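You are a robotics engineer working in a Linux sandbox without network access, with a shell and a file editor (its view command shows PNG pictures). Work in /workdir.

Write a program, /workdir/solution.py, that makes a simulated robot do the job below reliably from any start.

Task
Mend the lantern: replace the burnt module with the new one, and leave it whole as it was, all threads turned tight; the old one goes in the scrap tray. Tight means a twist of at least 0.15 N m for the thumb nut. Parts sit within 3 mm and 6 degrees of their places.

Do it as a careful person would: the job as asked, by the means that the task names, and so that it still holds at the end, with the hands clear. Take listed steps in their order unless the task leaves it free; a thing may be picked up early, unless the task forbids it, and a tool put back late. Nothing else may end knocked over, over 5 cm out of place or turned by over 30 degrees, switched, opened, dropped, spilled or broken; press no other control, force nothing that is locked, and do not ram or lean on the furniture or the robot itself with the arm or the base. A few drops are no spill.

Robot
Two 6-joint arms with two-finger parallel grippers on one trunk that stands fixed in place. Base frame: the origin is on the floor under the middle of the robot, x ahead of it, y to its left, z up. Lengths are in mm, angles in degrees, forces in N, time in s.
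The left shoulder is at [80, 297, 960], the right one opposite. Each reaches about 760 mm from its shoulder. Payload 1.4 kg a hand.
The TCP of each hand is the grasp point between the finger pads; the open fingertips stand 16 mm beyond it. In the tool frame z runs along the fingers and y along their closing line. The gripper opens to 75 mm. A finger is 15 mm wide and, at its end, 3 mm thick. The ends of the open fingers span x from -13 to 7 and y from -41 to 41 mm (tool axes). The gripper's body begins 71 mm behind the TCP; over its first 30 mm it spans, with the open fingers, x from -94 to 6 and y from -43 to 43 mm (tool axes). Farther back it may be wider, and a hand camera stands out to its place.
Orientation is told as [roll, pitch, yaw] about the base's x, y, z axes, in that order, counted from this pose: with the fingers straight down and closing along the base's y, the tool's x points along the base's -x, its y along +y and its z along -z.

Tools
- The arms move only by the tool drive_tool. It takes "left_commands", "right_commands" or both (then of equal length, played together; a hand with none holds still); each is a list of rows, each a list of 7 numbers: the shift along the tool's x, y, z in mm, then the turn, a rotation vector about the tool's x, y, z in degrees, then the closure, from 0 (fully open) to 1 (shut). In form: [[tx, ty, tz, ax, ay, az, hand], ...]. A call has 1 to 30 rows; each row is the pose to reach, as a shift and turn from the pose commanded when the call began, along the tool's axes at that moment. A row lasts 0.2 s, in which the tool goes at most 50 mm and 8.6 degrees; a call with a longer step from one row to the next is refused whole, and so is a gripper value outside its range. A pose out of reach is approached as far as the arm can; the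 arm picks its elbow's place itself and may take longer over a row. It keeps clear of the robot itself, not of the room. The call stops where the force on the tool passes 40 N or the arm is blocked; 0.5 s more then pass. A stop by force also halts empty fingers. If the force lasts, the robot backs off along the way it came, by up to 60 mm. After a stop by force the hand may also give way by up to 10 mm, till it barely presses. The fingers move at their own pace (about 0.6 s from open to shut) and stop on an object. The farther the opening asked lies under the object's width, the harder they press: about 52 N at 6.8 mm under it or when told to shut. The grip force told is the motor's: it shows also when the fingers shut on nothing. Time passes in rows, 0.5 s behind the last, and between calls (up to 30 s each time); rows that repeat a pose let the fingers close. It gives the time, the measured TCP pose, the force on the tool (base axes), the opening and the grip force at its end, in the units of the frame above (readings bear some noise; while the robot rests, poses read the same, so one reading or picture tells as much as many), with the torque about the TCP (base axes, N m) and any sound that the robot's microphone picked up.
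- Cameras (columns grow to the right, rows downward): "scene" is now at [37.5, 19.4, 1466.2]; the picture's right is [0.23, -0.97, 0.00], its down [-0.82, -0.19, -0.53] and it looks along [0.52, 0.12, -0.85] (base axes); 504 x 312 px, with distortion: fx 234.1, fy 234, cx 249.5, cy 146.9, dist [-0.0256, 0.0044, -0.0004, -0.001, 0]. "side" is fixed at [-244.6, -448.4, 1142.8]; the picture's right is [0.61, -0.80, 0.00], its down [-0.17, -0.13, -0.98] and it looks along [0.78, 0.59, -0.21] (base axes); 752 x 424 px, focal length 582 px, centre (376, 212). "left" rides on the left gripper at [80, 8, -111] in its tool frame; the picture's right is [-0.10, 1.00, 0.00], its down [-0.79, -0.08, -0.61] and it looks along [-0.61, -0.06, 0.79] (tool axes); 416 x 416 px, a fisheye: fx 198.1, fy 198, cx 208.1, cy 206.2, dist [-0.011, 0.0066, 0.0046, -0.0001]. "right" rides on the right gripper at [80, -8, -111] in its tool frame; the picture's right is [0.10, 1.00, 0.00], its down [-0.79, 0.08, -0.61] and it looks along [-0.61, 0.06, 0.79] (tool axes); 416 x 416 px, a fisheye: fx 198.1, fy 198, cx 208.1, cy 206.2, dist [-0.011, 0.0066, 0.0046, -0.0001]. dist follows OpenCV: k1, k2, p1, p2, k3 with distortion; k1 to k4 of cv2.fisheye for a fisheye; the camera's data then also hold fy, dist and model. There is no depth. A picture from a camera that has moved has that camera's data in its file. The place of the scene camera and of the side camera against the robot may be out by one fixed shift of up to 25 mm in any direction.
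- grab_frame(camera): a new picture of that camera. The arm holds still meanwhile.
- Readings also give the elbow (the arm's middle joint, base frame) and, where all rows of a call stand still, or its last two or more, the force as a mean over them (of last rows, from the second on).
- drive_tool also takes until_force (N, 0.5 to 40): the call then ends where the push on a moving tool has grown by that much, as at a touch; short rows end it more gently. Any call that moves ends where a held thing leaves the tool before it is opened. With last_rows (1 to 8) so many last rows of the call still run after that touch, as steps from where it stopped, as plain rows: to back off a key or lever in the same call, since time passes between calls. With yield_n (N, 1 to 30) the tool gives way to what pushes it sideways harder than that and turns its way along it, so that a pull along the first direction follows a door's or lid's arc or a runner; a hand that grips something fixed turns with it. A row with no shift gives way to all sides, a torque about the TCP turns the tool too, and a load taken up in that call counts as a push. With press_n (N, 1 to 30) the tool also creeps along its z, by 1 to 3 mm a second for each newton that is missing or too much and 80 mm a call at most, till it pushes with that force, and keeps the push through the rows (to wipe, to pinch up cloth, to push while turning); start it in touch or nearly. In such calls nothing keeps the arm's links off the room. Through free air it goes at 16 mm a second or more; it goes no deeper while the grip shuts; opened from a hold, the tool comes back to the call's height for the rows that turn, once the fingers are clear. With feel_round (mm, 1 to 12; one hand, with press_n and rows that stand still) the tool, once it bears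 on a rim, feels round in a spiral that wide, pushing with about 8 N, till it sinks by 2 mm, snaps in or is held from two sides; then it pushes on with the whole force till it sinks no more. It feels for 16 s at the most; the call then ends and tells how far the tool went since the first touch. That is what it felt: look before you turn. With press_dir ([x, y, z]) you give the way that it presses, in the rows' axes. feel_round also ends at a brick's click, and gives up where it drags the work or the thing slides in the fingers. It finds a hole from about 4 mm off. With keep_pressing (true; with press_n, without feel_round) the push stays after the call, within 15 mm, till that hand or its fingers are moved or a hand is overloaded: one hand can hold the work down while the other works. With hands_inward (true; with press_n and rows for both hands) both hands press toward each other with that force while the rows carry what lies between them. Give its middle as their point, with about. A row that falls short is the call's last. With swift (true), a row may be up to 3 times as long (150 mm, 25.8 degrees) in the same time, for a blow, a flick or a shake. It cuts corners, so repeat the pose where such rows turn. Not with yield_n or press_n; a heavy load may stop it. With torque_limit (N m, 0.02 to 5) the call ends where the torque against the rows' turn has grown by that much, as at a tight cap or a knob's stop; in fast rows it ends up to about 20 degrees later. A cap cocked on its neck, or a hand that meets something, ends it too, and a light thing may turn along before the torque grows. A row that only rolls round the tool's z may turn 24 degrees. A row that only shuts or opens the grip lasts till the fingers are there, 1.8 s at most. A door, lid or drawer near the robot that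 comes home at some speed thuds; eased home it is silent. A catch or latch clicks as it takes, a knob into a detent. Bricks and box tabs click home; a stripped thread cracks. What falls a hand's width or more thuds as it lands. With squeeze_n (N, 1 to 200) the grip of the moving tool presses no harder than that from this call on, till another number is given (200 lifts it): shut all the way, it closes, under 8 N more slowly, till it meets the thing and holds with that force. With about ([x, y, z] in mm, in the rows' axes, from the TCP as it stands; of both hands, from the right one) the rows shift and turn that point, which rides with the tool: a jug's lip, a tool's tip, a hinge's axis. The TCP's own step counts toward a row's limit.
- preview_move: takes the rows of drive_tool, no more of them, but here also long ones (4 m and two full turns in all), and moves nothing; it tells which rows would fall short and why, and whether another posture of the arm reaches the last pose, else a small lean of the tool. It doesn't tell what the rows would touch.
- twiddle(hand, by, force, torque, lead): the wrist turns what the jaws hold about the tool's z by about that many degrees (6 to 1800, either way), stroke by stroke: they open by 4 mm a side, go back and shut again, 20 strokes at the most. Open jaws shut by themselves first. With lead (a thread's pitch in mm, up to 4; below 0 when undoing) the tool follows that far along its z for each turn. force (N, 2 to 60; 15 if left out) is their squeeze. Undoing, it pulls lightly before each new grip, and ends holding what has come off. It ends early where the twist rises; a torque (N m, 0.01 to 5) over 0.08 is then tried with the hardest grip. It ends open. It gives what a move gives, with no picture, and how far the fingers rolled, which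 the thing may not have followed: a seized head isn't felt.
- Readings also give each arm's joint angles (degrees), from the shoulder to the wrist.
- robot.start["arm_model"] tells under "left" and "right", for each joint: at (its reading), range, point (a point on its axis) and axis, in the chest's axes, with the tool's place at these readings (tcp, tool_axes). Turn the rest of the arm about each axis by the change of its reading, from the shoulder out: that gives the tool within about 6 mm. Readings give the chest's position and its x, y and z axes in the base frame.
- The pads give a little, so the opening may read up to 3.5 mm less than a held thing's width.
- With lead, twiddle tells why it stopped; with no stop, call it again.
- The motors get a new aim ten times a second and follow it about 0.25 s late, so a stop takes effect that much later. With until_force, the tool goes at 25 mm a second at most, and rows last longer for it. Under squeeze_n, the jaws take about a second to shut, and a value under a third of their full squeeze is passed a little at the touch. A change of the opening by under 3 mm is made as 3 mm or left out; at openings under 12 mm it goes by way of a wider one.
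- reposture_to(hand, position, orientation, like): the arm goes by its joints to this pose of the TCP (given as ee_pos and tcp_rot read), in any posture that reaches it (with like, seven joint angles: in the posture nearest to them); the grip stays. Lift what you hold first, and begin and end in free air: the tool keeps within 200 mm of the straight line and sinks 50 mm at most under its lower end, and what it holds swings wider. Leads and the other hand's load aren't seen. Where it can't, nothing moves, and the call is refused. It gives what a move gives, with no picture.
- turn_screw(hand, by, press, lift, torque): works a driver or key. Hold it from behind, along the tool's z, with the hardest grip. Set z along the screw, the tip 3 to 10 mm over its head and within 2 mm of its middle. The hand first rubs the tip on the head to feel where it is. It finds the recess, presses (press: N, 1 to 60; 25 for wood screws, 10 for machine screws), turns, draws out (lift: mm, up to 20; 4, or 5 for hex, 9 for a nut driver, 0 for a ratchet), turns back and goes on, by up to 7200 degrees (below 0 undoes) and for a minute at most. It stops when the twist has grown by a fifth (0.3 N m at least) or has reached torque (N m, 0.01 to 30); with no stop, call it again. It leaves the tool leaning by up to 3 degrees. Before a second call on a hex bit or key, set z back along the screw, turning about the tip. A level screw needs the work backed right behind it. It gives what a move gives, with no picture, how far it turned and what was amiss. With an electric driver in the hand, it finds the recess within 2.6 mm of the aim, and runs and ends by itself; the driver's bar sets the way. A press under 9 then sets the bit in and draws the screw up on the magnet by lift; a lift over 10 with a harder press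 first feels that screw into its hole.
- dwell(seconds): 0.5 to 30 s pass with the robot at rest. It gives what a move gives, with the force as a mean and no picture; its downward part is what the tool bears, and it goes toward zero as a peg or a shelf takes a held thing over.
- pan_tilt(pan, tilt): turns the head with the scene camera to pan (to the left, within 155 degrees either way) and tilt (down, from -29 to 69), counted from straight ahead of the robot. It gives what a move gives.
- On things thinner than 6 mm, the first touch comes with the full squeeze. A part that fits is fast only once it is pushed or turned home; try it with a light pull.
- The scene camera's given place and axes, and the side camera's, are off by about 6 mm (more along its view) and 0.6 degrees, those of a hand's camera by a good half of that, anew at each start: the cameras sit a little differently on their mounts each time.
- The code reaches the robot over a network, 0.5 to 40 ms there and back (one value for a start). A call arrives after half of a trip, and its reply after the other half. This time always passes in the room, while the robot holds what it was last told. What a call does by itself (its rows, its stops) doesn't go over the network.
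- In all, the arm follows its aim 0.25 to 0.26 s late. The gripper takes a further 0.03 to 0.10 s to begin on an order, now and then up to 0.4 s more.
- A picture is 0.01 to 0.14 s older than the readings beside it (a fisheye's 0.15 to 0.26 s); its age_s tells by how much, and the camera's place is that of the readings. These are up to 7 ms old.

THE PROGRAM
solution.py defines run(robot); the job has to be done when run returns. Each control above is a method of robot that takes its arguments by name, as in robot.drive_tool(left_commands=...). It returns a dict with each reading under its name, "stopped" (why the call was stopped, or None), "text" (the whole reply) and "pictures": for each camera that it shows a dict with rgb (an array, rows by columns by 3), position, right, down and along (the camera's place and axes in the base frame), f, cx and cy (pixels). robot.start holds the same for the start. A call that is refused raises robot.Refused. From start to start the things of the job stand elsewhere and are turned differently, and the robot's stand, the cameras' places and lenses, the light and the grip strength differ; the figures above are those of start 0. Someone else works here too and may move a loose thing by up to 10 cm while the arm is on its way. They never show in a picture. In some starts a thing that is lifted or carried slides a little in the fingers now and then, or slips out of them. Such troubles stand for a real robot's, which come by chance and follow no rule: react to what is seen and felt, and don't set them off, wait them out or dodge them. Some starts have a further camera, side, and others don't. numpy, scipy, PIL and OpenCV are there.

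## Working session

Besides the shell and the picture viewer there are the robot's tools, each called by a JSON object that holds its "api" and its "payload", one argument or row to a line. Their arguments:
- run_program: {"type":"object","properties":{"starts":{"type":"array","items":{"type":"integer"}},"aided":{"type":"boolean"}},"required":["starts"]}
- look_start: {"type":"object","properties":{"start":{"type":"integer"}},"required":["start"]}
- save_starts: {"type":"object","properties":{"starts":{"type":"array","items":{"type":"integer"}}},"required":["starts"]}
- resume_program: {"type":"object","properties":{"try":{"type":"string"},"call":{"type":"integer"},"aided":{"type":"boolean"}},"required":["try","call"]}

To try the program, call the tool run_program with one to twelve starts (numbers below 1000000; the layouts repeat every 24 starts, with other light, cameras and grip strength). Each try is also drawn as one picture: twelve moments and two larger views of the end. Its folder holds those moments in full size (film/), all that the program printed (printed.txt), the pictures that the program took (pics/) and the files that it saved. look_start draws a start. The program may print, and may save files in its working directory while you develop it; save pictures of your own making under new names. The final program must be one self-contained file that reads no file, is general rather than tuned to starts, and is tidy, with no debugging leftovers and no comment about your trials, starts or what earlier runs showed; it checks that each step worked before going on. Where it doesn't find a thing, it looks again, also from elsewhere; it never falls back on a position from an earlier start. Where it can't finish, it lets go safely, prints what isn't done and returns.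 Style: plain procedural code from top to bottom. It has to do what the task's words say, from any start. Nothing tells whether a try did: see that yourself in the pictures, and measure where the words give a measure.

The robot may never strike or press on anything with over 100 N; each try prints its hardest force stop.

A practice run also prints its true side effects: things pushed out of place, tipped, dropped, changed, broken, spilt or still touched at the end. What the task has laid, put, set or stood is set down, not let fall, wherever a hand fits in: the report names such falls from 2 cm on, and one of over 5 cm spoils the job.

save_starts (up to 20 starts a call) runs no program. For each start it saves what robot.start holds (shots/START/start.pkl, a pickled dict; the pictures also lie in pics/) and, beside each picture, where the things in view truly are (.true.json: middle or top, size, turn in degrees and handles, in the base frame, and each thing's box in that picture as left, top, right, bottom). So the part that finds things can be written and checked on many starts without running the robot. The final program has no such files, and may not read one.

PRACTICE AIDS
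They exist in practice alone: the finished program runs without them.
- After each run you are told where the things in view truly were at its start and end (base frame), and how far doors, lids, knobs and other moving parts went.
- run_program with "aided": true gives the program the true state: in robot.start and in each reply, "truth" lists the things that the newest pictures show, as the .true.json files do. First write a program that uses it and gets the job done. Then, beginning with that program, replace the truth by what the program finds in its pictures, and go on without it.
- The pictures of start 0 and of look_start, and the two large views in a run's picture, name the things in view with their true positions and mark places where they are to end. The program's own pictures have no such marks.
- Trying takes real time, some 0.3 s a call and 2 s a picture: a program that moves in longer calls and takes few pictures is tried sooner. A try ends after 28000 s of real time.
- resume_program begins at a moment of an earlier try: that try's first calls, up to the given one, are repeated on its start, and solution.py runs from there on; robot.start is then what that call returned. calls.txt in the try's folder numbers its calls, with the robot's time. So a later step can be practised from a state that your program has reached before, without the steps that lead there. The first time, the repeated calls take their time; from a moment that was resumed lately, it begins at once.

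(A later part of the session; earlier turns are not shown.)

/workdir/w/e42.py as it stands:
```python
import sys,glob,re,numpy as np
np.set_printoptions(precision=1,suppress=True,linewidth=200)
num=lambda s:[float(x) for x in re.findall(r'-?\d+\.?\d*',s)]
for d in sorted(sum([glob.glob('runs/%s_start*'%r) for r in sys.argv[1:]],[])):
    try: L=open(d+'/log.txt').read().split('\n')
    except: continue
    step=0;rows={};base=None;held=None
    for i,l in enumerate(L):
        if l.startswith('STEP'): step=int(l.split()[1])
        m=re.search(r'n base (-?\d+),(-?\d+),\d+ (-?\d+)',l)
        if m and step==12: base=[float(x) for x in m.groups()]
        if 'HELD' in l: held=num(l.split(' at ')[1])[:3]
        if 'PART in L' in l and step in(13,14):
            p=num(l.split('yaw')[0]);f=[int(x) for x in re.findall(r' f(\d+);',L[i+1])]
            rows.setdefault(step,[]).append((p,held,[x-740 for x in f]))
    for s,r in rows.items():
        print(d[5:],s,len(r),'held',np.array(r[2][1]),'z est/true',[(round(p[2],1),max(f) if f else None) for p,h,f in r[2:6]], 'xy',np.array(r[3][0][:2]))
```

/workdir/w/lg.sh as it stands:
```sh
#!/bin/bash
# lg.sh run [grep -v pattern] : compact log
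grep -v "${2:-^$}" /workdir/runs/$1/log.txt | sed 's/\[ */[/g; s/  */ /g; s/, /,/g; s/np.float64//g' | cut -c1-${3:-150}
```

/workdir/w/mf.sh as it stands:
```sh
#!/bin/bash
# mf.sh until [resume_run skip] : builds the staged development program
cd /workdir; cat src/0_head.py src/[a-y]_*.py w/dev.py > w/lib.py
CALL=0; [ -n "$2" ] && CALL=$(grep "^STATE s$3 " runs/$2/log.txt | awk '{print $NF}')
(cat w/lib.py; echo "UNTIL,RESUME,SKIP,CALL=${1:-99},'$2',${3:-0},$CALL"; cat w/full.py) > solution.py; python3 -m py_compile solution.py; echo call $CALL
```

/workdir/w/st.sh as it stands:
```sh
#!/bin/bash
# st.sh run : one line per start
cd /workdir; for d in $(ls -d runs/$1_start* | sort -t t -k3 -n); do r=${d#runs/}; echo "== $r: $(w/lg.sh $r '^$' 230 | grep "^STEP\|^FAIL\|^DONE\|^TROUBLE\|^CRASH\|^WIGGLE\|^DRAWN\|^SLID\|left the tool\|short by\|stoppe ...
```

{"api": "run_program", "payload": {
  "starts": [300,301,302,303,304,305,306,307,308,309,310,311]
}}

```text
start 300: the program ran to its end; ended at 941 s after 611 calls; force stops 0; side effects: none; picture: runs/070_start300/film.png
truly, at the start (base frame, mm): lantern base middle [442.0, -66.0, 804.0], turned -80.0 degrees; new module middle [581.0, 180.0, 760.0], turned -49.0 degrees; cone reflector middle [442.0, -66.0, 811.0], turned -80.0 degrees; lantern globe middle [442.0, -66.0, 818.0], turned -80.0 degrees; lantern hood middle [442.0, -66.0, 860.0], turned -80.0 degrees; thumb nut middle [434.0, -19.0, 863.0], turned -80.0 degrees; thumb nut middle [450.0, -112.0, 863.0], turned -80.0 degrees; burnt module middle [442.0, -66.0, 812.0], turned -80.0 degrees; scrap tray top [600.0, -46.0, 744.0], turned -179.0 degrees; scrap tray middle [600.0, -46.0, 753.0], turned -179.0 degrees
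truly, at the end (base frame, mm): lantern base middle [373.0, 158.0, 804.0], turned -111.0 degrees; new module middle [373.0, 158.0, 812.0], turned -111.0 degrees; cone reflector middle [373.0, 157.0, 811.0], turned -110.0 degrees; lantern globe middle [373.0, 158.0, 818.0], turned -106.0 degrees; lantern hood middle [373.0, 158.0, 860.0], turned -111.0 degrees; thumb nut middle [161.0, -56.0, 57.0], turned -173.0 degrees; thumb nut middle [328.0, 198.0, 751.0], turned 40.0 degrees; burnt module middle [597.0, -45.0, 764.0], turned -54.0 degrees; scrap tray top [600.0, -46.0, 744.0], turned -179.0 degrees; round lens middle [435.0, 520.0, 745.0], turned -90.0 degrees; wide reflector middle [525.0, 510.0, 751.0], turned -90.0 degrees
Trouble: the thumb nut did not go in.
Trouble: a thumb nut is not on its rod.
Trouble: a thumb nut is not on its rod.
Trouble: the thumb nut was not found.
Given up: the thumb nut was not found.
Not done: the thumb nut is not in its place; the thumb nut is not in its place; the lantern is not back where it stood.

start 301: the program ran to its end; ended at 1069 s after 682 calls; force stops 0; side effects: none; picture: runs/070_start301/film.png
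truly, at the start (base frame, mm): lantern base middle [497.0, 82.0, 804.0], turned -121.0 degrees; new module middle [353.0, 184.0, 760.0], turned 91.0 degrees; cone reflector middle [497.0, 82.0, 811.0], turned -121.0 degrees; lantern globe middle [497.0, 82.0, 818.0], turned -121.0 degrees; lantern hood middle [497.0, 82.0, 860.0], turned -121.0 degrees; thumb nut middle [521.0, 123.0, 863.0], turned -121.0 degrees; thumb nut middle [473.0, 42.0, 863.0], turned -121.0 degrees; burnt module middle [497.0, 82.0, 812.0], turned -121.0 degrees; scrap tray top [465.0, -70.0, 744.0], turned -90.0 degrees; scrap tray middle [465.0, -70.0, 753.0], turned -90.0 degrees; leaflet middle [705.0, 120.0, 873.0], turned -92.0 degrees
truly, at the end (base frame, mm): lantern base middle [491.0, 79.0, 804.0], turned -124.0 degrees; new module middle [491.0, 79.0, 812.0], turned -124.0 degrees; cone reflector middle [491.0, 78.0, 811.0], turned -118.0 degrees; lantern globe middle [490.0, 79.0, 818.0], turned -120.0 degrees; lantern hood middle [490.0, 79.0, 860.0], turned -124.0 degrees; thumb nut middle [517.0, 118.0, 863.0], turned -103.0 degrees; thumb nut middle [465.0, 40.0, 863.0], turned -158.0 degrees; burnt module middle [465.0, -69.0, 764.0], turned -43.0 degrees; scrap tray top [465.0, -70.0, 744.0], turned -90.0 degrees; round lens middle [285.0, 620.0, 745.0], turned -90.0 degrees; wide reflector middle [375.0, 610.0, 751.0], turned -90.0 degrees; torch bezel middle [465.0, 590.0, 750.0], turned -90.0 degrees; torch head middle [445.0, 690.0, 761.0], turned -90.0 degrees
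The lantern is mended.

start 302: the program ran to its end; ended at 1031 s after 633 calls; force stops 0; side effects: none; picture: runs/070_start302/film.png
truly, at the start (base frame, mm): lantern base middle [453.0, 45.0, 804.0], turned -110.0 degrees; new module middle [546.0, 268.0, 760.0], turned 89.0 degrees; cone reflector middle [453.0, 45.0, 811.0], turned -110.0 degrees; lantern globe middle [453.0, 45.0, 818.0], turned -110.0 degrees; lantern hood middle [453.0, 45.0, 860.0], turned -110.0 degrees; thumb nut middle [469.0, 89.0, 863.0], turned -110.0 degrees; thumb nut middle [437.0, 1.0, 863.0], turned -110.0 degrees; burnt module middle [453.0, 45.0, 812.0], turned -110.0 degrees; scrap tray top [615.0, -170.0, 744.0], turned -90.0 degrees; scrap tray middle [615.0, -170.0, 753.0], turned -90.0 degrees
truly, at the end (base frame, mm): lantern base middle [457.0, 50.0, 804.0], turned -110.0 degrees; new module middle [457.0, 50.0, 812.0], turned 70.0 degrees; cone reflector middle [456.0, 50.0, 811.0], turned -108.0 degrees; lantern globe middle [457.0, 49.0, 818.0], turned -109.0 degrees; lantern hood middle [456.0, 49.0, 860.0], turned -111.0 degrees; thumb nut middle [473.0, 94.0, 863.0], turned -139.0 degrees; thumb nut middle [440.0, 6.0, 863.0], turned -79.0 degrees; burnt module middle [612.0, -170.0, 764.0], turned -67.0 degrees; scrap tray top [615.0, -170.0, 744.0], turned -90.0 degrees; round lens middle [435.0, 520.0, 745.0], turned -90.0 degrees; wide reflector middle [525.0, 510.0, 751.0], turned -90.0 degrees
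The lantern is mended.

start 303: the program ran to its end; ended at 999 s after 631 calls; force stops 0; side effects: none; picture: runs/070_start303/film.png
truly, at the start (base frame, mm): lantern base middle [406.0, 71.0, 804.0], turned -99.0 degrees; new module middle [486.0, 385.0, 760.0], turned -112.0 degrees; cone reflector middle [406.0, 71.0, 811.0], turned -99.0 degrees; lantern globe middle [406.0, 71.0, 818.0], turned -99.0 degrees; lantern hood middle [405.0, 71.0, 860.0], turned -99.0 degrees; thumb nut middle [413.0, 117.0, 863.0], turned -99.0 degrees; thumb nut middle [398.0, 25.0, 863.0], turned -99.0 degrees; burnt module middle [406.0, 71.0, 812.0], turned -99.0 degrees; scrap tray top [565.0, -20.0, 744.0], turned -90.0 degrees; scrap tray middle [565.0, -20.0, 753.0], turned -90.0 degrees
truly, at the end (base frame, mm): lantern base middle [405.0, 68.0, 804.0], turned -100.0 degrees; new module middle [404.0, 67.0, 812.0], turned -100.0 degrees; cone reflector middle [404.0, 68.0, 811.0], turned -98.0 degrees; lantern globe middle [404.0, 68.0, 818.0], turned -98.0 degrees; lantern hood middle [405.0, 68.0, 860.0], turned -100.0 degrees; thumb nut middle [413.0, 114.0, 863.0], turned -107.0 degrees; thumb nut middle [397.0, 21.0, 863.0], turned -79.0 degrees; burnt module middle [566.0, -19.0, 764.0], turned -34.0 degrees; scrap tray top [565.0, -20.0, 744.0], turned -90.0 degrees; round lens middle [385.0, 670.0, 745.0], turned -90.0 degrees; wide reflector middle [475.0, 660.0, 751.0], turned -90.0 degrees
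The lantern is mended.

start 304: the program ran to its end; ended at 1039 s after 653 calls; force stops 0; side effects: none; picture: runs/070_start304/film.png
truly, at the start (base frame, mm): lantern base middle [515.0, 156.0, 804.0], turned -64.0 degrees; new module middle [697.0, 151.0, 760.0], turned -98.0 degrees; cone reflector middle [515.0, 156.0, 811.0], turned -64.0 degrees; lantern globe middle [515.0, 156.0, 818.0], turned -64.0 degrees; lantern hood middle [515.0, 156.0, 860.0], turned -64.0 degrees; thumb nut middle [494.0, 198.0, 863.0], turned -64.0 degrees; thumb nut middle [535.0, 114.0, 863.0], turned -64.0 degrees; burnt module middle [515.0, 156.0, 812.0], turned -64.0 degrees; scrap tray top [599.0, -30.0, 744.0], turned 161.0 degrees; scrap tray middle [599.0, -30.0, 753.0], turned 161.0 degrees; round lens middle [485.0, 570.0, 745.0], turned -90.0 degrees
truly, at the end (base frame, mm): lantern base middle [516.0, 152.0, 804.0], turned -62.0 degrees; new module middle [516.0, 152.0, 812.0], turned -62.0 degrees; cone reflector middle [517.0, 152.0, 811.0], turned -62.0 degrees; lantern globe middle [515.0, 151.0, 818.0], turned -63.0 degrees; lantern hood middle [515.0, 151.0, 860.0], turned -62.0 degrees; thumb nut middle [494.0, 193.0, 863.0], turned -75.0 degrees; thumb nut middle [538.0, 110.0, 863.0], turned -30.0 degrees; burnt module middle [598.0, -29.0, 764.0], turned -32.0 degrees; scrap tray top [599.0, -30.0, 744.0], turned 161.0 degrees; round lens middle [485.0, 570.0, 745.0], turned -90.0 degrees; wide reflector middle [575.0, 560.0, 751.0], turned -90.0 degrees
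The lantern is mended.

start 305: the program ran to its end; ended at 1032 s after 629 calls; force stops 0; side effects: none; picture: runs/070_start305/film.png
truly, at the start (base frame, mm): lantern base middle [449.0, -9.0, 804.0], turned -95.0 degrees; new module middle [411.0, 108.0, 760.0], turned -164.0 degrees; cone reflector middle [449.0, -9.0, 811.0], turned -95.0 degrees; lantern globe middle [449.0, -9.0, 818.0], turned -95.0 degrees; lantern hood middle [449.0, -9.0, 860.0], turned -95.0 degrees; thumb nut middle [453.0, 37.0, 863.0], turned -95.0 degrees; thumb nut middle [445.0, -56.0, 863.0], turned -95.0 degrees; burnt module middle [449.0, -9.0, 812.0], turned -95.0 degrees; scrap tray top [618.0, -51.0, 744.0], turned 149.0 degrees; scrap tray middle [618.0, -51.0, 753.0], turned 149.0 degrees
truly, at the end (base frame, mm): lantern base middle [450.0, -9.0, 804.0], turned -96.0 degrees; new module middle [450.0, -9.0, 812.0], turned 84.0 degrees; cone reflector middle [451.0, -8.0, 811.0], turned -95.0 degrees; lantern globe middle [450.0, -9.0, 818.0], turned -95.0 degrees; lantern hood middle [450.0, -8.0, 860.0], turned -96.0 degrees; thumb nut middle [455.0, 38.0, 863.0], turned -123.0 degrees; thumb nut middle [445.0, -56.0, 863.0], turned -97.0 degrees; burnt module middle [616.0, -49.0, 764.0], turned -58.0 degrees; scrap tray top [618.0, -51.0, 744.0], turned 149.0 degrees; round lens middle [435.0, 520.0, 745.0], turned -90.0 degrees; wide reflector middle [525.0, 510.0, 751.0], turned -90.0 degrees
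The lantern is mended.

start 306: the program ran to its end; ended at 975 s after 626 calls; force stops 0; side effects: none; picture: runs/070_start306/film.png
truly, at the start (base frame, mm): lantern base middle [391.0, 258.0, 804.0], turned -58.0 degrees; new module middle [383.0, 56.0, 760.0], turned 104.0 degrees; cone reflector middle [391.0, 258.0, 811.0], turned -58.0 degrees; lantern globe middle [391.0, 258.0, 818.0], turned -58.0 degrees; lantern hood middle [391.0, 258.0, 860.0], turned -58.0 degrees; thumb nut middle [366.0, 298.0, 863.0], turned -58.0 degrees; thumb nut middle [416.0, 218.0, 863.0], turned -58.0 degrees; burnt module middle [391.0, 258.0, 812.0], turned -58.0 degrees; scrap tray top [505.0, 48.0, 744.0], turned -142.0 degrees; wide reflector middle [375.0, 510.0, 751.0], turned -90.0 degrees; round lens middle [285.0, 520.0, 745.0], turned -90.0 degrees; torch bezel middle [465.0, 490.0, 750.0], turned -90.0 degrees; torch head middle [445.0, 590.0, 761.0], turned -90.0 degrees; scrap tray middle [505.0, 48.0, 753.0], turned -142.0 degrees
truly, at the end (base frame, mm): lantern base middle [398.0, 256.0, 804.0], turned -58.0 degrees; new module middle [398.0, 255.0, 812.0], turned 122.0 degrees; cone reflector middle [398.0, 255.0, 811.0], turned -58.0 degrees; lantern globe middle [397.0, 256.0, 818.0], turned -58.0 degrees; lantern hood middle [397.0, 256.0, 860.0], turned -58.0 degrees; thumb nut middle [373.0, 296.0, 863.0], turned -76.0 degrees; thumb nut middle [423.0, 216.0, 863.0], turned -33.0 degrees; burnt module middle [504.0, 50.0, 764.0], turned 150.0 degrees; scrap tray top [505.0, 48.0, 744.0], turned -142.0 degrees; round lens middle [285.0, 520.0, 745.0], turned -90.0 degrees; wide reflector middle [375.0, 510.0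, 751.0], turned -90.0 degrees; torch head middle [445.0, 590.0, 761.0], turned -90.0 degrees; torch bezel middle [465.0, 490.0, 750.0], turned -90.0 degrees
The lantern is mended.

start 307: the program ran to its end; ended at 1028 s after 672 calls; force stops 0; side effects: none; picture: runs/070_start307/film.png
truly, at the start (base frame, mm): lantern base middle [479.0, 272.0, 804.0], turned -98.0 degrees; new module middle [623.0, 265.0, 760.0], turned 117.0 degrees; cone reflector middle [479.0, 272.0, 811.0], turned -98.0 degrees; lantern globe middle [479.0, 272.0, 818.0], turned -98.0 degrees; lantern hood middle [479.0, 272.0, 860.0], turned -98.0 degrees; thumb nut middle [486.0, 319.0, 863.0], turned -98.0 degrees; thumb nut middle [473.0, 226.0, 863.0], turned -98.0 degrees; burnt module middle [479.0, 272.0, 812.0], turned -98.0 degrees; scrap tray top [519.0, 91.0, 744.0], turned 129.0 degrees; round lens middle [435.0, 620.0, 745.0], turned -90.0 degrees; wide reflector middle [525.0, 610.0, 751.0], turned -90.0 degrees; scrap tray middle [519.0, 91.0, 753.0], turned 129.0 degrees
truly, at the end (base frame, mm): lantern base middle [478.0, 276.0, 804.0], turned -97.0 degrees; new module middle [478.0, 276.0, 812.0], turned -97.0 degrees; cone reflector middle [478.0, 277.0, 811.0], turned -96.0 degrees; lantern globe middle [478.0, 276.0, 818.0], turned -95.0 degrees; lantern hood middle [478.0, 276.0, 860.0], turned -97.0 degrees; thumb nut middle [484.0, 323.0, 863.0], turned -113.0 degrees; thumb nut middle [472.0, 230.0, 863.0], turned -76.0 degrees; burnt module middle [517.0, 93.0, 764.0], turned -26.0 degrees; scrap tray top [519.0, 91.0, 744.0], turned 129.0 degrees; round lens middle [435.0, 620.0, 745.0], turned -90.0 degrees;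 wide reflector middle [525.0, 610.0, 751.0], turned -90.0 degrees
The lantern is mended.

start 308: the program ran to its end; ended at 943 s after 596 calls; force stops 0; side effects: none; picture: runs/070_start308/film.png
truly, at the start (base frame, mm): lantern base middle [528.0, 209.0, 804.0], turned -138.0 degrees; new module middle [376.0, -39.0, 760.0], turned 169.0 degrees; cone reflector middle [528.0, 209.0, 811.0], turned -138.0 degrees; lantern globe middle [528.0, 209.0, 818.0], turned -138.0 degrees; lantern hood middle [528.0, 209.0, 860.0], turned -138.0 degrees; thumb nut middle [563.0, 240.0, 863.0], turned -138.0 degrees; thumb nut middle [493.0, 177.0, 863.0], turned -138.0 degrees; burnt module middle [528.0, 209.0, 812.0], turned -138.0 degrees; scrap tray top [539.0, 51.0, 744.0], turned 164.0 degrees; round lens middle [335.0, 520.0, 745.0], turned -90.0 degrees; scrap tray middle [539.0, 51.0, 753.0], turned 164.0 degrees; wide reflector middle [425.0, 510.0, 751.0], turned -90.0 degrees; torch bezel middle [515.0, 490.0, 750.0], turned -90.0 degrees; torch head middle [495.0, 590.0, 761.0], turned -90.0 degrees
truly, at the end (base frame, mm): lantern base middle [532.0, 206.0, 804.0], turned -137.0 degrees; new module middle [532.0, 206.0, 812.0], turned 43.0 degrees; cone reflector middle [531.0, 206.0, 811.0], turned -136.0 degrees; lantern globe middle [532.0, 205.0, 818.0], turned -136.0 degrees; lantern hood middle [532.0, 205.0, 860.0], turned -137.0 degrees; thumb nut middle [566.0, 238.0, 863.0], turned -155.0 degrees; thumb nut middle [497.0, 173.0, 863.0], turned -103.0 degrees; burnt module middle [528.0, 58.0, 764.0], turned -26.0 degrees; scrap tray top [539.0, 51.0, 744.0], turned 164.0 degrees; round lens middle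 [335.0, 520.0, 745.0], turned -90.0 degrees; wide reflector middle [425.0, 510.0, 751.0], turned -90.0 degrees; torch head middle [495.0, 590.0, 761.0], turned -90.0 degrees; torch bezel middle [515.0, 490.0, 750.0], turned -90.0 degrees
The lantern is mended.

start 309: the program ran to its end; ended at 1038 s after 649 calls; force stops 0; side effects: none; picture: runs/070_start309/film.png
truly, at the start (base frame, mm): lantern base middle [483.0, -52.0, 804.0], turned -25.0 degrees; new module middle [345.0, 85.0, 760.0], turned 165.0 degrees; cone reflector middle [483.0, -52.0, 811.0], turned -25.0 degrees; lantern globe middle [483.0, -52.0, 818.0], turned -25.0 degrees; lantern hood middle [483.0, -52.0, 860.0], turned -25.0 degrees; thumb nut middle [440.0, -32.0, 863.0], turned -25.0 degrees; thumb nut middle [526.0, -72.0, 863.0], turned -25.0 degrees; burnt module middle [483.0, -52.0, 812.0], turned -25.0 degrees; scrap tray top [515.0, -220.0, 744.0], turned -90.0 degrees; scrap tray middle [515.0, -220.0, 753.0], turned -90.0 degrees
truly, at the end (base frame, mm): lantern base middle [479.0, -48.0, 804.0], turned -23.0 degrees; new module middle [479.0, -48.0, 812.0], turned 157.0 degrees; cone reflector middle [479.0, -48.0, 811.0], turned -23.0 degrees; lantern globe middle [480.0, -48.0, 818.0], turned -23.0 degrees; lantern hood middle [480.0, -48.0, 860.0], turned -23.0 degrees; thumb nut middle [436.0, -30.0, 863.0], turned -23.0 degrees; thumb nut middle [523.0, -66.0, 863.0], turned 12.0 degrees; burnt module middle [513.0, -222.0, 764.0], turned -171.0 degrees; scrap tray top [515.0, -220.0, 744.0], turned -90.0 degrees; round lens middle [335.0, 470.0, 745.0], turned -90.0 degrees; wide reflector middle [425.0, 460.0, 751.0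], turned -90.0 degrees; torch head middle [495.0, 540.0, 761.0], turned -90.0 degrees; torch bezel middle [515.0, 440.0, 750.0], turned -90.0 degrees; tail cap middle [325.0, 810.0, 755.0], turned -78.0 degrees
The lantern is mended.

start 310: the program ran to its end; ended at 952 s after 629 calls; force stops 0; side effects: none; picture: runs/070_start310/film.png
truly, at the start (base frame, mm): lantern base middle [386.0, 221.0, 804.0], turned -123.0 degrees; new module middle [443.0, 415.0, 760.0], turned -163.0 degrees; cone reflector middle [386.0, 221.0, 811.0], turned -123.0 degrees; lantern globe middle [386.0, 221.0, 818.0], turned -123.0 degrees; lantern hood middle [386.0, 221.0, 860.0], turned -123.0 degrees; thumb nut middle [412.0, 260.0, 863.0], turned -123.0 degrees; thumb nut middle [361.0, 181.0, 863.0], turned -123.0 degrees; burnt module middle [386.0, 221.0, 812.0], turned -123.0 degrees; scrap tray top [397.0, 40.0, 744.0], turned 96.0 degrees; wide reflector middle [375.0, 660.0, 751.0], turned -90.0 degrees; round lens middle [285.0, 670.0, 745.0], turned -90.0 degrees; scrap tray middle [397.0, 40.0, 753.0], turned 96.0 degrees; torch bezel middle [465.0, 640.0, 750.0], turned -90.0 degrees; torch head middle [445.0, 740.0, 761.0], turned -90.0 degrees
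truly, at the end (base frame, mm): lantern base middle [391.0, 224.0, 804.0], turned -125.0 degrees; new module middle [391.0, 225.0, 812.0], turned 55.0 degrees; cone reflector middle [390.0, 226.0, 811.0], turned -123.0 degrees; lantern globe middle [391.0, 224.0, 818.0], turned -122.0 degrees; lantern hood middle [391.0, 225.0, 860.0], turned -125.0 degrees; thumb nut middle [418.0, 263.0, 863.0], turned -163.0 degrees; thumb nut middle [364.0, 186.0, 863.0], turned -153.0 degrees; burnt module middle [395.0, 43.0, 764.0], turned -38.0 degrees; scrap tray top [397.0, 40.0, 744.0], turned 96.0 degrees; round lens middle [285.0, 670.0, 745.0], turned -90.0 degrees; wide reflector middle [375.0, 660.0, 751.0], turned -90.0 degrees; torch bezel middle [465.0, 640.0, 750.0], turned -90.0 degrees; torch head middle [445.0, 740.0, 761.0], turned -90.0 degrees
The lantern is mended.

start 311: the program ran to its end; ended at 1017 s after 641 calls; force stops 0; side effects: none; picture: runs/070_start311/film.png
truly, at the start (base frame, mm): lantern base middle [363.0, -35.0, 804.0], turned -84.0 degrees; new module middle [298.0, -318.0, 760.0], turned -138.0 degrees; cone reflector middle [363.0, -35.0, 811.0], turned -84.0 degrees; lantern globe middle [363.0, -35.0, 818.0], turned -84.0 degrees; lantern hood middle [363.0, -35.0, 860.0], turned -84.0 degrees; thumb nut middle [358.0, 12.0, 863.0], turned -84.0 degrees; thumb nut middle [368.0, -82.0, 863.0], turned -84.0 degrees; burnt module middle [363.0, -35.0, 812.0], turned -84.0 degrees; scrap tray top [404.0, -262.0, 744.0], turned 90.0 degrees; scrap tray middle [404.0, -262.0, 753.0], turned 90.0 degrees
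truly, at the end (base frame, mm): lantern base middle [359.0, -33.0, 804.0], turned -85.0 degrees; new module middle [359.0, -33.0, 812.0], turned -85.0 degrees; cone reflector middle [359.0, -33.0, 811.0], turned -82.0 degrees; lantern globe middle [360.0, -33.0, 818.0], turned -82.0 degrees; lantern hood middle [360.0, -33.0, 860.0], turned -85.0 degrees; thumb nut middle [355.0, 14.0, 863.0], turned -21.0 degrees; thumb nut middle [364.0, -80.0, 863.0], turned 64.0 degrees; burnt module middle [404.0, -262.0, 764.0], turned 5.0 degrees; scrap tray top [404.0, -262.0, 744.0], turned 90.0 degrees; scrap tray middle [404.0, -262.0, 753.0], turned 90.0 degrees
The lantern is mended.
```

```bash
cd /workdir; cmp solution.py w/final_v5.py && echo v5; cat w/mont.py; ls runs/070_start300/pics/*.png | xargs -n1 basename | tr '\n' ' ' | sed 's/.png//g; s/_left/l/g; s/_right/r/g; s/_scene/s/g'; echo; awk '$4=="grab_frame"{printf "%s@%s ",$1,$2}' runs/070_start300/calls.txt
```

```text
v5
import sys,glob
from PIL import Image, ImageDraw
# usage: mont.py out cols scale x0,y0,x1,y1 files...
out,cols,sc,box=sys.argv[1],int(sys.argv[2]),float(sys.argv[3]),sys.argv[4]
fs=sys.argv[5:]
ims=[]
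for f in fs:
    im=Image.open(f).convert('RGB')
    if box!='-': im=im.crop(tuple(map(int,box.split(','))))
    im=im.resize((int(im.width*sc),int(im.height*sc)),Image.BICUBIC)
    ImageDraw.Draw(im).text((3,3),f.split('/')[-1],fill=(255,255,0))
    ims.append(im)
w=max(i.width for i in ims);h=max(i.height for i in ims)
W=Image.new('RGB',(w*cols,h*((len(ims)+cols-1)//cols)))
for k,im in enumerate(ims): W.paste(im,(w*(k%cols),h*(k//cols)))
W.save(out)
000l 000r 000s 000_side 007s 010r 013r 017l 021s 024l 026l 028l 040l 046r 051l 053l 055l 059l 063l 067l 071l 075l 079l 082l 086l 090l 093l 097l 104l 110l 112l 114l 116l 120l 123l 127l 130l 134l 137l 141l 144l 148l 151l 155l 161l 167l 169l 171l 173l 178l 183l 185l 187l 190l 194l 199l 202l 204l 206l 210l 215l 218l 220l 222l 226l 231l 235r 237r 239r 241r 245r 247r 253r 256l 258l 260l 262l 267l 269l 271l 273l 275l 277l 279l 281l 284l 287l 289l 291l 294l 296l 298l 300l 304l 306l 308l 310l 313l 315l 318l 320l 322l 324l 326l 330l 332l 335l 337l 339l 341l 344l 346l 348l 350l 354l 357l 359l 361l 363l 365l 367l 369l 371l 373l 376l 378l 381l 383l 387l 389l 391l 393l 395l 397l 399l 401l 404l 406l 409l 411l 413l 415l 417l 420l 422l 424l 426l 428l 430l 433l 435l 437l 440l 442l 444l 446l 453l 457l 459l 461l 463l 465l 470l 472l 474l 476l 478l 480l 483l 486l 491l 493l 495l 499l 501l 503l 505l 510l 511l 513l 517s 519s 521s 523l 525l 527l 529l 531l 535l 537l 539l 541l 543l 545l 547l 549l 552l 554l 556l 559l 561l 563l 565l 568l 570l 572l 574l 577l 581l 583l 585l 590l 592l 594l 596l 601l 602l 604l 607s 609s 611s 613l 615l 617l 619l 621l 623l 625l 627l 629l 632r 634r 636r 639l 642r 645l 647l 649l 651r 654l 657r 659r 
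6@12.0 8@23.2 10@29.0 13@39.1 16@44.5 18@51.1 20@53.4 22@55.6 31@68.5 35@81.3 38@96.3 40@98.3 42@100.3 45@104.3 48@111.5 51@118.7 54@125.9 57@133.1 60@140.3 63@147.4 66@154.6 69@161.8 72@169.1 75@176.2 81@185.5 86@194.6 88@198.9 90@200.9 92@202.9 95@206.9 98@214.1 101@221.3 104@228.5 107@235.7 110@242.9 113@250.1 116@257.2 119@264.4 122@271.6 125@278.8 131@288.0 136@295.8 138@300.0 140@302.1 142@304.3 146@308.6 151@317.5 153@321.1 155@323.1 157@325.4 161@330.5 166@339.0 168@343.1 170@345.5 172@347.5 176@352.2 181@359.3 183@361.5 185@363.8 187@366.0 191@370.9 196@379.0 199@388.8 201@391.0 203@393.0 205@395.1 209@399.1 211@401.6 216@408.7 219@418.9 221@421.1 223@423.3 225@425.3 229@429.2 231@432.0 233@433.7 235@435.7 237@438.1 239@440.6 241@443.1 243@445.5 246@449.9 248@451.9 250@454.4 252@455.6 255@458.6 257@461.3 259@463.5 261@465.5 265@469.4 267@471.6 269@472.9 271@474.9 273@477.4 275@479.6 278@483.2 280@487.0 282@489.1 284@491.4 286@493.5 290@497.4 292@501.8 294@503.6 296@505.8 298@508.3 300@510.7 303@514.2 305@517.6 307@519.6 309@521.8 313@526.7 315@531.0 317@532.8 319@534.8 321@537.3 323@539.7 325@542.2 327@544.6 329@546.2 331@550.5 334@553.0 336@557.3 338@559.3 340@561.3 344@565.7 346@569.9 348@571.0 350@573.0 352@575.4 354@577.9 356@580.3 358@582.8 361@584.9 363@587.0 365@589.4 367@591.9 369@594.3 371@596.7 373@599.2 376@601.4 378@603.5 380@605.9 382@608.3 384@610.8 386@613.2 389@615.4 391@617.4 393@619.9 395@622.3 397@624.7 399@627.2 401@629.6 408@641.7 412@646.6 414@648.6 416@650.6 418@652.7 420@654.7 424@658.6 426@663.0 428@664.0 430@666.1 432@668.5 434@669.7 437@676.9 440@684.1 444@695.5 446@697.5 448@699.5 452@710.8 454@712.9 456@714.9 458@716.9 463@727.2 464@729.2 466@730.6 469@734.6 471@736.1 473@738.0 475@740.3 477@742.6 479@744.2 481@746.3 483@748.3 487@752.7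 489@756.1 491@757.1 493@759.1 495@761.6 497@764.0 499@766.5 501@768.9 504@771.1 506@773.1 508@775.5 510@778.0 512@780.4 514@782.9 516@785.3 519@787.5 521@789.5 523@792.0 525@793.2 528@800.4 532@811.8 534@813.8 536@815.8 540@827.2 542@829.2 544@831.2 546@833.3 551@843.5 552@845.6 554@847.0 557@851.5 559@853.0 561@854.8 563@856.9 565@860.0 567@862.0 569@865.2 571@867.7 573@871.8 575@875.2 577@877.8 579@879.9 582@885.4 584@889.3 586@890.5 589@899.7 591@902.8 594@909.8 596@913.3 598@915.2 600@920.1 603@926.8 606@933.6 608@935.1 
```

View /workdir/runs/070_start300/film.png

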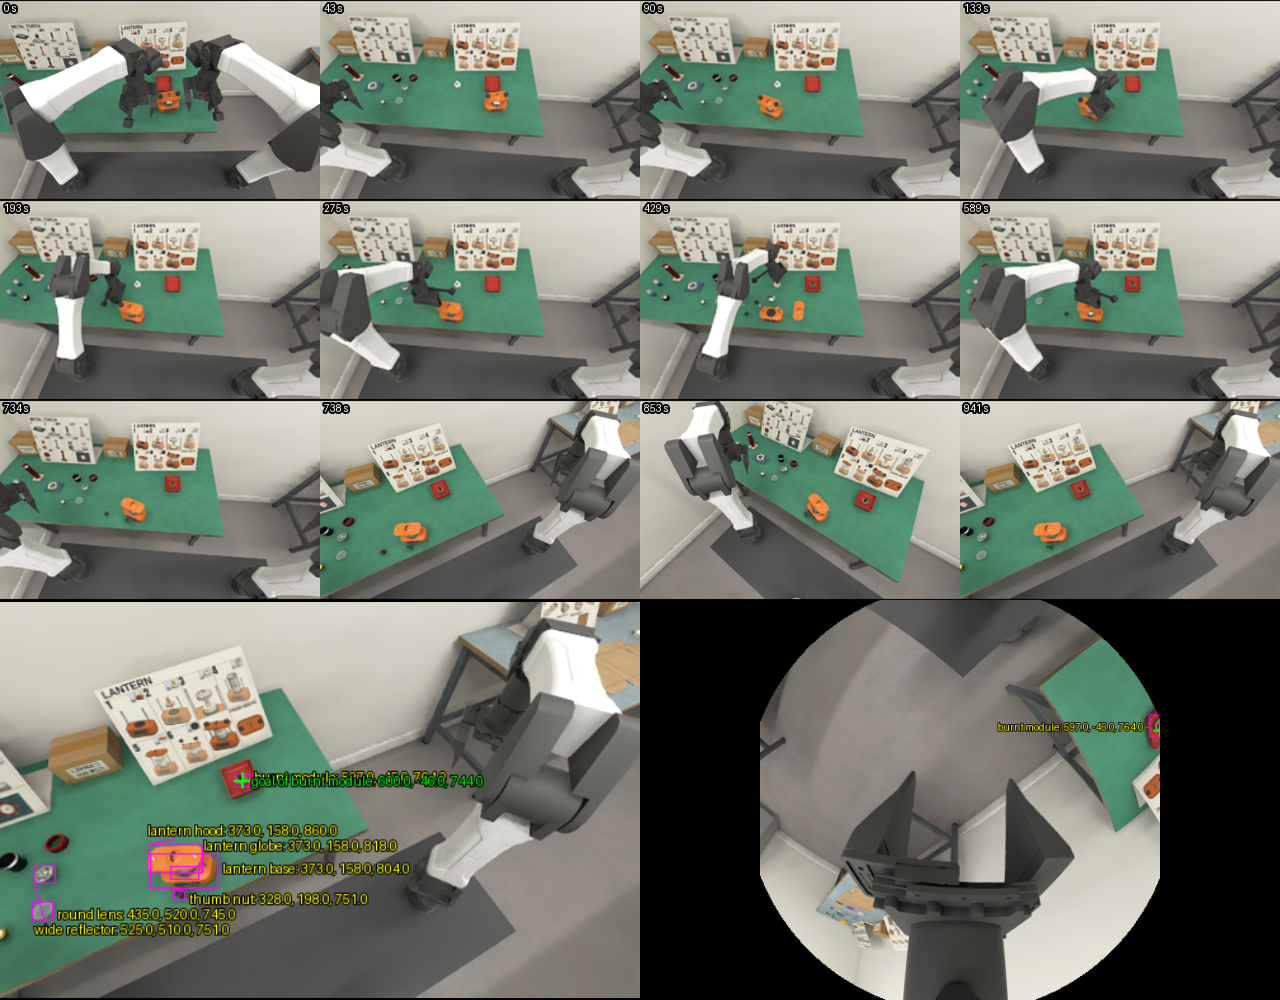

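```bash
cd /workdir; P=runs/070_start300/pics; python3 w/mont.py w/a.png 6 1.3 110,110,290,270 $(for n in 383 387 391 393 395 397 409 422 442 446 470 472 474 476 478 480 483 486 491 493 495 499 501 503; do echo $P/${n}_left.png; done)
```

```text
(no output)
```

View /workdir/w/a.png

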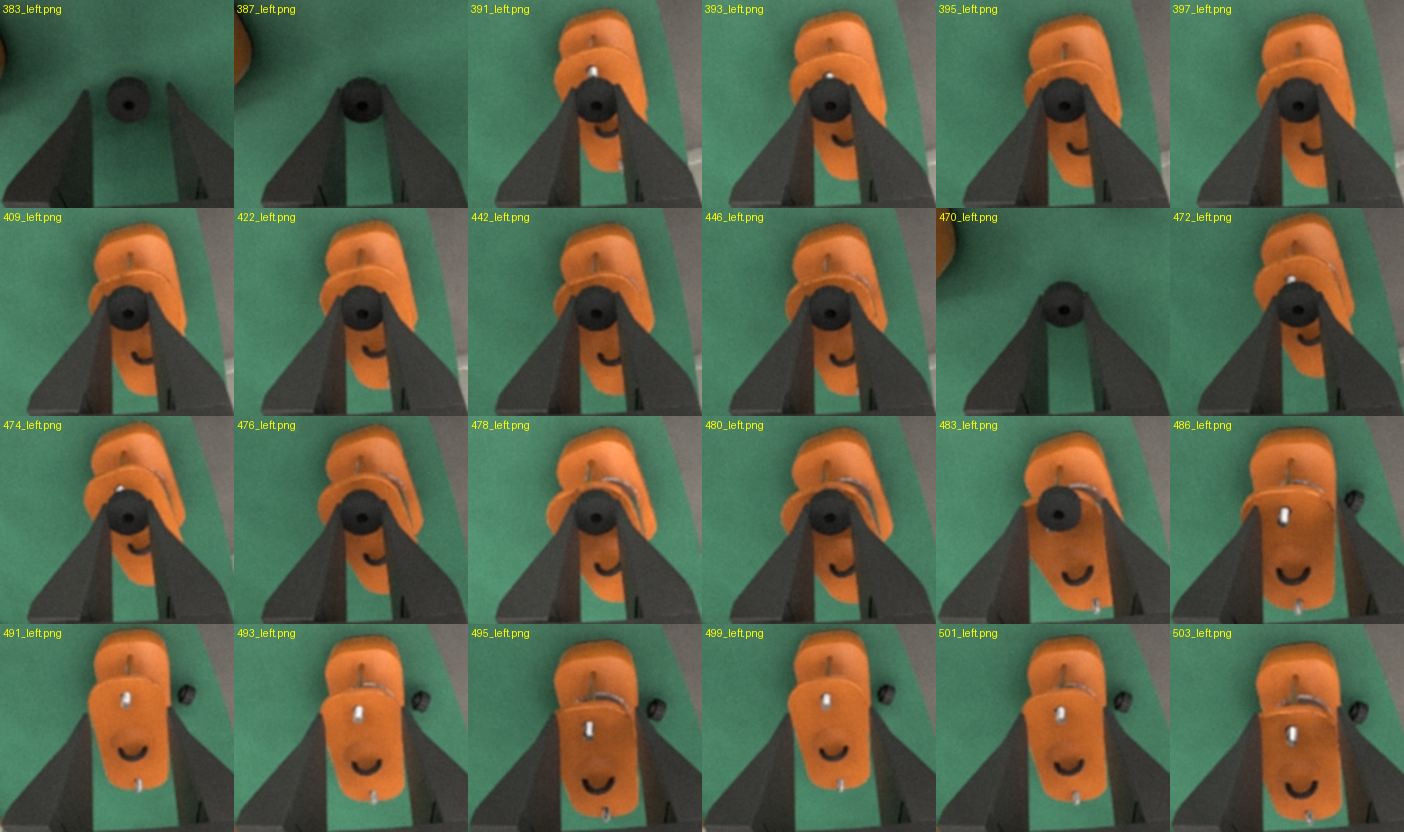

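```bash
cd /workdir; w/mf.sh 14; sync
```

```text
call 0
```

{"api": "run_program", "payload": {
  "starts": [300],
  "aided": true
}}

```text
start 300: the program ran to its end; ended at 730 s after 424 calls; force stops 0; side effects: none; picture: runs/071_start300/film.png
truly, at the start (base frame, mm): lantern base middle [442.0, -66.0, 804.0], turned -80.0 degrees; new module middle [581.0, 180.0, 760.0], turned -49.0 degrees; cone reflector middle [442.0, -66.0, 811.0], turned -80.0 degrees; lantern globe middle [442.0, -66.0, 818.0], turned -80.0 degrees; lantern hood middle [442.0, -66.0, 860.0], turned -80.0 degrees; thumb nut middle [434.0, -19.0, 863.0], turned -80.0 degrees; thumb nut middle [450.0, -112.0, 863.0], turned -80.0 degrees; burnt module middle [442.0, -66.0, 812.0], turned -80.0 degrees; scrap tray top [600.0, -46.0, 744.0], turned -179.0 degrees; scrap tray middle [600.0, -46.0, 753.0], turned -179.0 degrees
truly, at the end (base frame, mm): lantern base middle [356.0, 189.0, 804.0], turned -115.0 degrees; new module middle [355.0, 189.0, 812.0], turned -115.0 degrees; cone reflector middle [355.0, 189.0, 811.0], turned -114.0 degrees; lantern globe middle [356.0, 189.0, 818.0], turned -114.0 degrees; lantern hood middle [357.0, 189.0, 860.0], turned -115.0 degrees; thumb nut middle [376.0, 232.0, 864.0], turned 131.0 degrees; thumb nut middle [336.0, 147.0, 864.0], turned 126.0 degrees; burnt module middle [597.0, -46.0, 764.0], turned -55.0 degrees; scrap tray top [600.0, -46.0, 744.0], turned -179.0 degrees; round lens middle [435.0, 520.0, 745.0], turned -90.0 degrees; wide reflector middle [525.0, 510.0, 751.0], turned -90.0 degrees; torch bezel middle [615.0, 490.0, 750.0], turned -90.0 degrees; scrap tray middle [600.0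, -46.0, 753.0], turned -179.0 degrees; torch head middle [595.0, 590.0, 761.0], turned -90.0 degrees
```

```bash
cd /workdir; cp w/final_v5.py solution.py; w/st.sh 071; python3 w/e42.py 071
```

```text
== 071_start300: 1:42 2:41 3:113 4:101 5:21 6:24 7:20 8:53 9:32 10:26 11:27 12:w32 13:97 14:
071_start300 13 5 held [-1.8 -0.  21.7] z est/true [(133.8, 133), (124.4, 124), (122.0, 122)] xy [-46.1   0.1]
071_start300 14 5 held [ 0.8 -0.1 20.8] z est/true [(133.6, 133), (125.0, 125), (122.2, 122)] xy [47.9  0.2]
```

```bash
cd /workdir; cat > w/e43.py <<'EOF'
def run(robot):
    r=robot.start
    print({k:v for k,v in r.items() if k.startswith('left')})
    for t in robot.grab_frame(camera='left')['truth']:
        if t['name'] in('thumb nut','lantern base','lantern hood') and 'centre' in t: print({k:v for k,v in t.items() if k not in('box','size')})
EOF
cp w/e43.py solution.py; sync
```

```text
(no output)
```

{"api": "resume_program", "payload": {
  "try": "070_start300",
  "call": 354,
  "aided": true
}}

```text
start 300: the program ran to its end; ended at 578 s after 1 calls; force stops 0; side effects: ln nut1 is still touched; picture: runs/072_start300/film.png
truly, at the start (base frame, mm): lantern base middle [442.0, -66.0, 804.0], turned -80.0 degrees; new module middle [581.0, 180.0, 760.0], turned -49.0 degrees; cone reflector middle [442.0, -66.0, 811.0], turned -80.0 degrees; lantern globe middle [442.0, -66.0, 818.0], turned -80.0 degrees; lantern hood middle [442.0, -66.0, 860.0], turned -80.0 degrees; thumb nut middle [434.0, -19.0, 863.0], turned -80.0 degrees; thumb nut middle [450.0, -112.0, 863.0], turned -80.0 degrees; burnt module middle [442.0, -66.0, 812.0], turned -80.0 degrees; scrap tray top [600.0, -46.0, 744.0], turned -179.0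 degrees; scrap tray middle [600.0, -46.0, 753.0], turned -179.0 degrees
truly, at the end (base frame, mm): lantern base middle [361.0, 174.0, 804.0], turned -93.0 degrees; new module middle [360.0, 175.0, 812.0], turned -93.0 degrees; cone reflector middle [360.0, 175.0, 811.0], turned -92.0 degrees; lantern globe middle [361.0, 174.0, 818.0], turned -90.0 degrees; lantern hood middle [361.0, 174.0, 860.0], turned -93.0 degrees; thumb nut middle [361.0, 324.0, 747.0], turned 18.0 degrees; thumb nut middle [357.0, 126.0, 875.0], turned 105.0 degrees; burnt module middle [597.0, -45.0, 764.0], turned -54.0 degrees; scrap tray top [600.0, -46.0, 744.0], turned -179.0 degrees; scrap tray middle [600.0, -46.0, 753.0], turned -179.0 degrees; round lens middle [435.0, 520.0, 745.0], turned -90.0 degrees; wide reflector middle [525.0, 510.0, 751.0], turned -90.0 degrees
{'left_ee_pos': [358.5, 124.0, 887.5], 'left_tcp_rot': [-1.2, -1.7, 76.8], 'left_ft_force': [1.0, 0.1, 2.0], 'left_wrist_torque': [0.03, 0.07, 0.01], 'left_opening': 21.8, 'left_grasp_force': 55.3, 'left_joint angles': [24.3, 16.4, 0.0, 106.9, 55.8, 91.9, 101.1], 'left_elbow': [146.0, 261.1, 1213.0]}
{'name': 'lantern base', 'centre': [361.0, 174.0, 804.0], 'yaw': -93.0, 'tilt': 0, 'foot_top_z': [740.0, 868.0]}
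{'name': 'lantern hood', 'centre': [361.0, 174.0, 860.0], 'yaw': -93.0, 'tilt': 0, 'foot_top_z': [844.0, 875.0]}
{'name': 'thumb nut', 'centre': [361.0, 324.0, 747.0], 'yaw': 18.0, 'tilt': 0, 'foot_top_z': [740.0, 755.0]}
{'name': 'thumb nut', 'centre': [357.0, 126.0, 875.0], 'yaw': 105.0, 'tilt': 1, 'foot_top_z': [867.0, 882.0]}
```

{"api": "resume_program", "payload": {
  "try": "070_start300",
  "call": 434,
  "aided": true
}}

```text
start 300: the program ran to its end; ended at 670 s after 1 calls; force stops 0; side effects: ln nut1 is still touched; picture: runs/073_start300/film.png
truly, at the start (base frame, mm): lantern base middle [442.0, -66.0, 804.0], turned -80.0 degrees; new module middle [581.0, 180.0, 760.0], turned -49.0 degrees; cone reflector middle [442.0, -66.0, 811.0], turned -80.0 degrees; lantern globe middle [442.0, -66.0, 818.0], turned -80.0 degrees; lantern hood middle [442.0, -66.0, 860.0], turned -80.0 degrees; thumb nut middle [434.0, -19.0, 863.0], turned -80.0 degrees; thumb nut middle [450.0, -112.0, 863.0], turned -80.0 degrees; burnt module middle [442.0, -66.0, 812.0], turned -80.0 degrees; scrap tray top [600.0, -46.0, 744.0], turned -179.0 degrees; scrap tray middle [600.0, -46.0, 753.0], turned -179.0 degrees
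truly, at the end (base frame, mm): lantern base middle [361.0, 174.0, 804.0], turned -93.0 degrees; new module middle [360.0, 175.0, 812.0], turned -93.0 degrees; cone reflector middle [360.0, 175.0, 811.0], turned -92.0 degrees; lantern globe middle [361.0, 174.0, 818.0], turned -90.0 degrees; lantern hood middle [361.0, 173.0, 860.0], turned -93.0 degrees; thumb nut middle [361.0, 324.0, 747.0], turned 18.0 degrees; thumb nut middle [347.0, 121.0, 871.0], turned 95.0 degrees; burnt module middle [597.0, -45.0, 764.0], turned -54.0 degrees; scrap tray top [600.0, -46.0, 744.0], turned -179.0 degrees; scrap tray middle [600.0, -46.0, 753.0], turned -179.0 degrees; round lens middle [435.0, 520.0, 745.0], turned -90.0 degrees; wide reflector middle [525.0, 510.0, 751.0], turned -90.0 degrees
{'left_ee_pos': [347.5, 119.5, 884.4], 'left_tcp_rot': [-4.7, -5.3, 71.1], 'left_ft_force': [2.4, -0.2, 2.6], 'left_wrist_torque': [0.06, 0.05, 0.01], 'left_opening': 21.6, 'left_grasp_force': 43.6, 'left_joint angles': [27.7, 13.1, 0.0, 111.5, 51.4, 95.9, 98.4], 'left_elbow': [131.0, 263.1, 1217.0]}
{'name': 'lantern base', 'centre': [361.0, 174.0, 804.0], 'yaw': -93.0, 'tilt': 0, 'foot_top_z': [740.0, 868.0]}
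{'name': 'lantern hood', 'centre': [361.0, 173.0, 860.0], 'yaw': -93.0, 'tilt': 0, 'foot_top_z': [844.0, 875.0]}
{'name': 'thumb nut', 'centre': [361.0, 324.0, 747.0], 'yaw': 18.0, 'tilt': 0, 'foot_top_z': [740.0, 755.0]}
{'name': 'thumb nut', 'centre': [347.0, 121.0, 871.0], 'yaw': 95.0, 'tilt': 5, 'foot_top_z': [862.0, 880.0]}
```

```bash
cd /workdir; cp w/final_v5.py solution.py
```

```text
(no output)
```

{"api": "save_starts", "payload": {
  "starts": [300]
}}

```text
shots/300: start.pkl, pics/000_scene.true.json, pics/000_right.true.json, pics/000_left.true.json, pics/000_side.true.json
```

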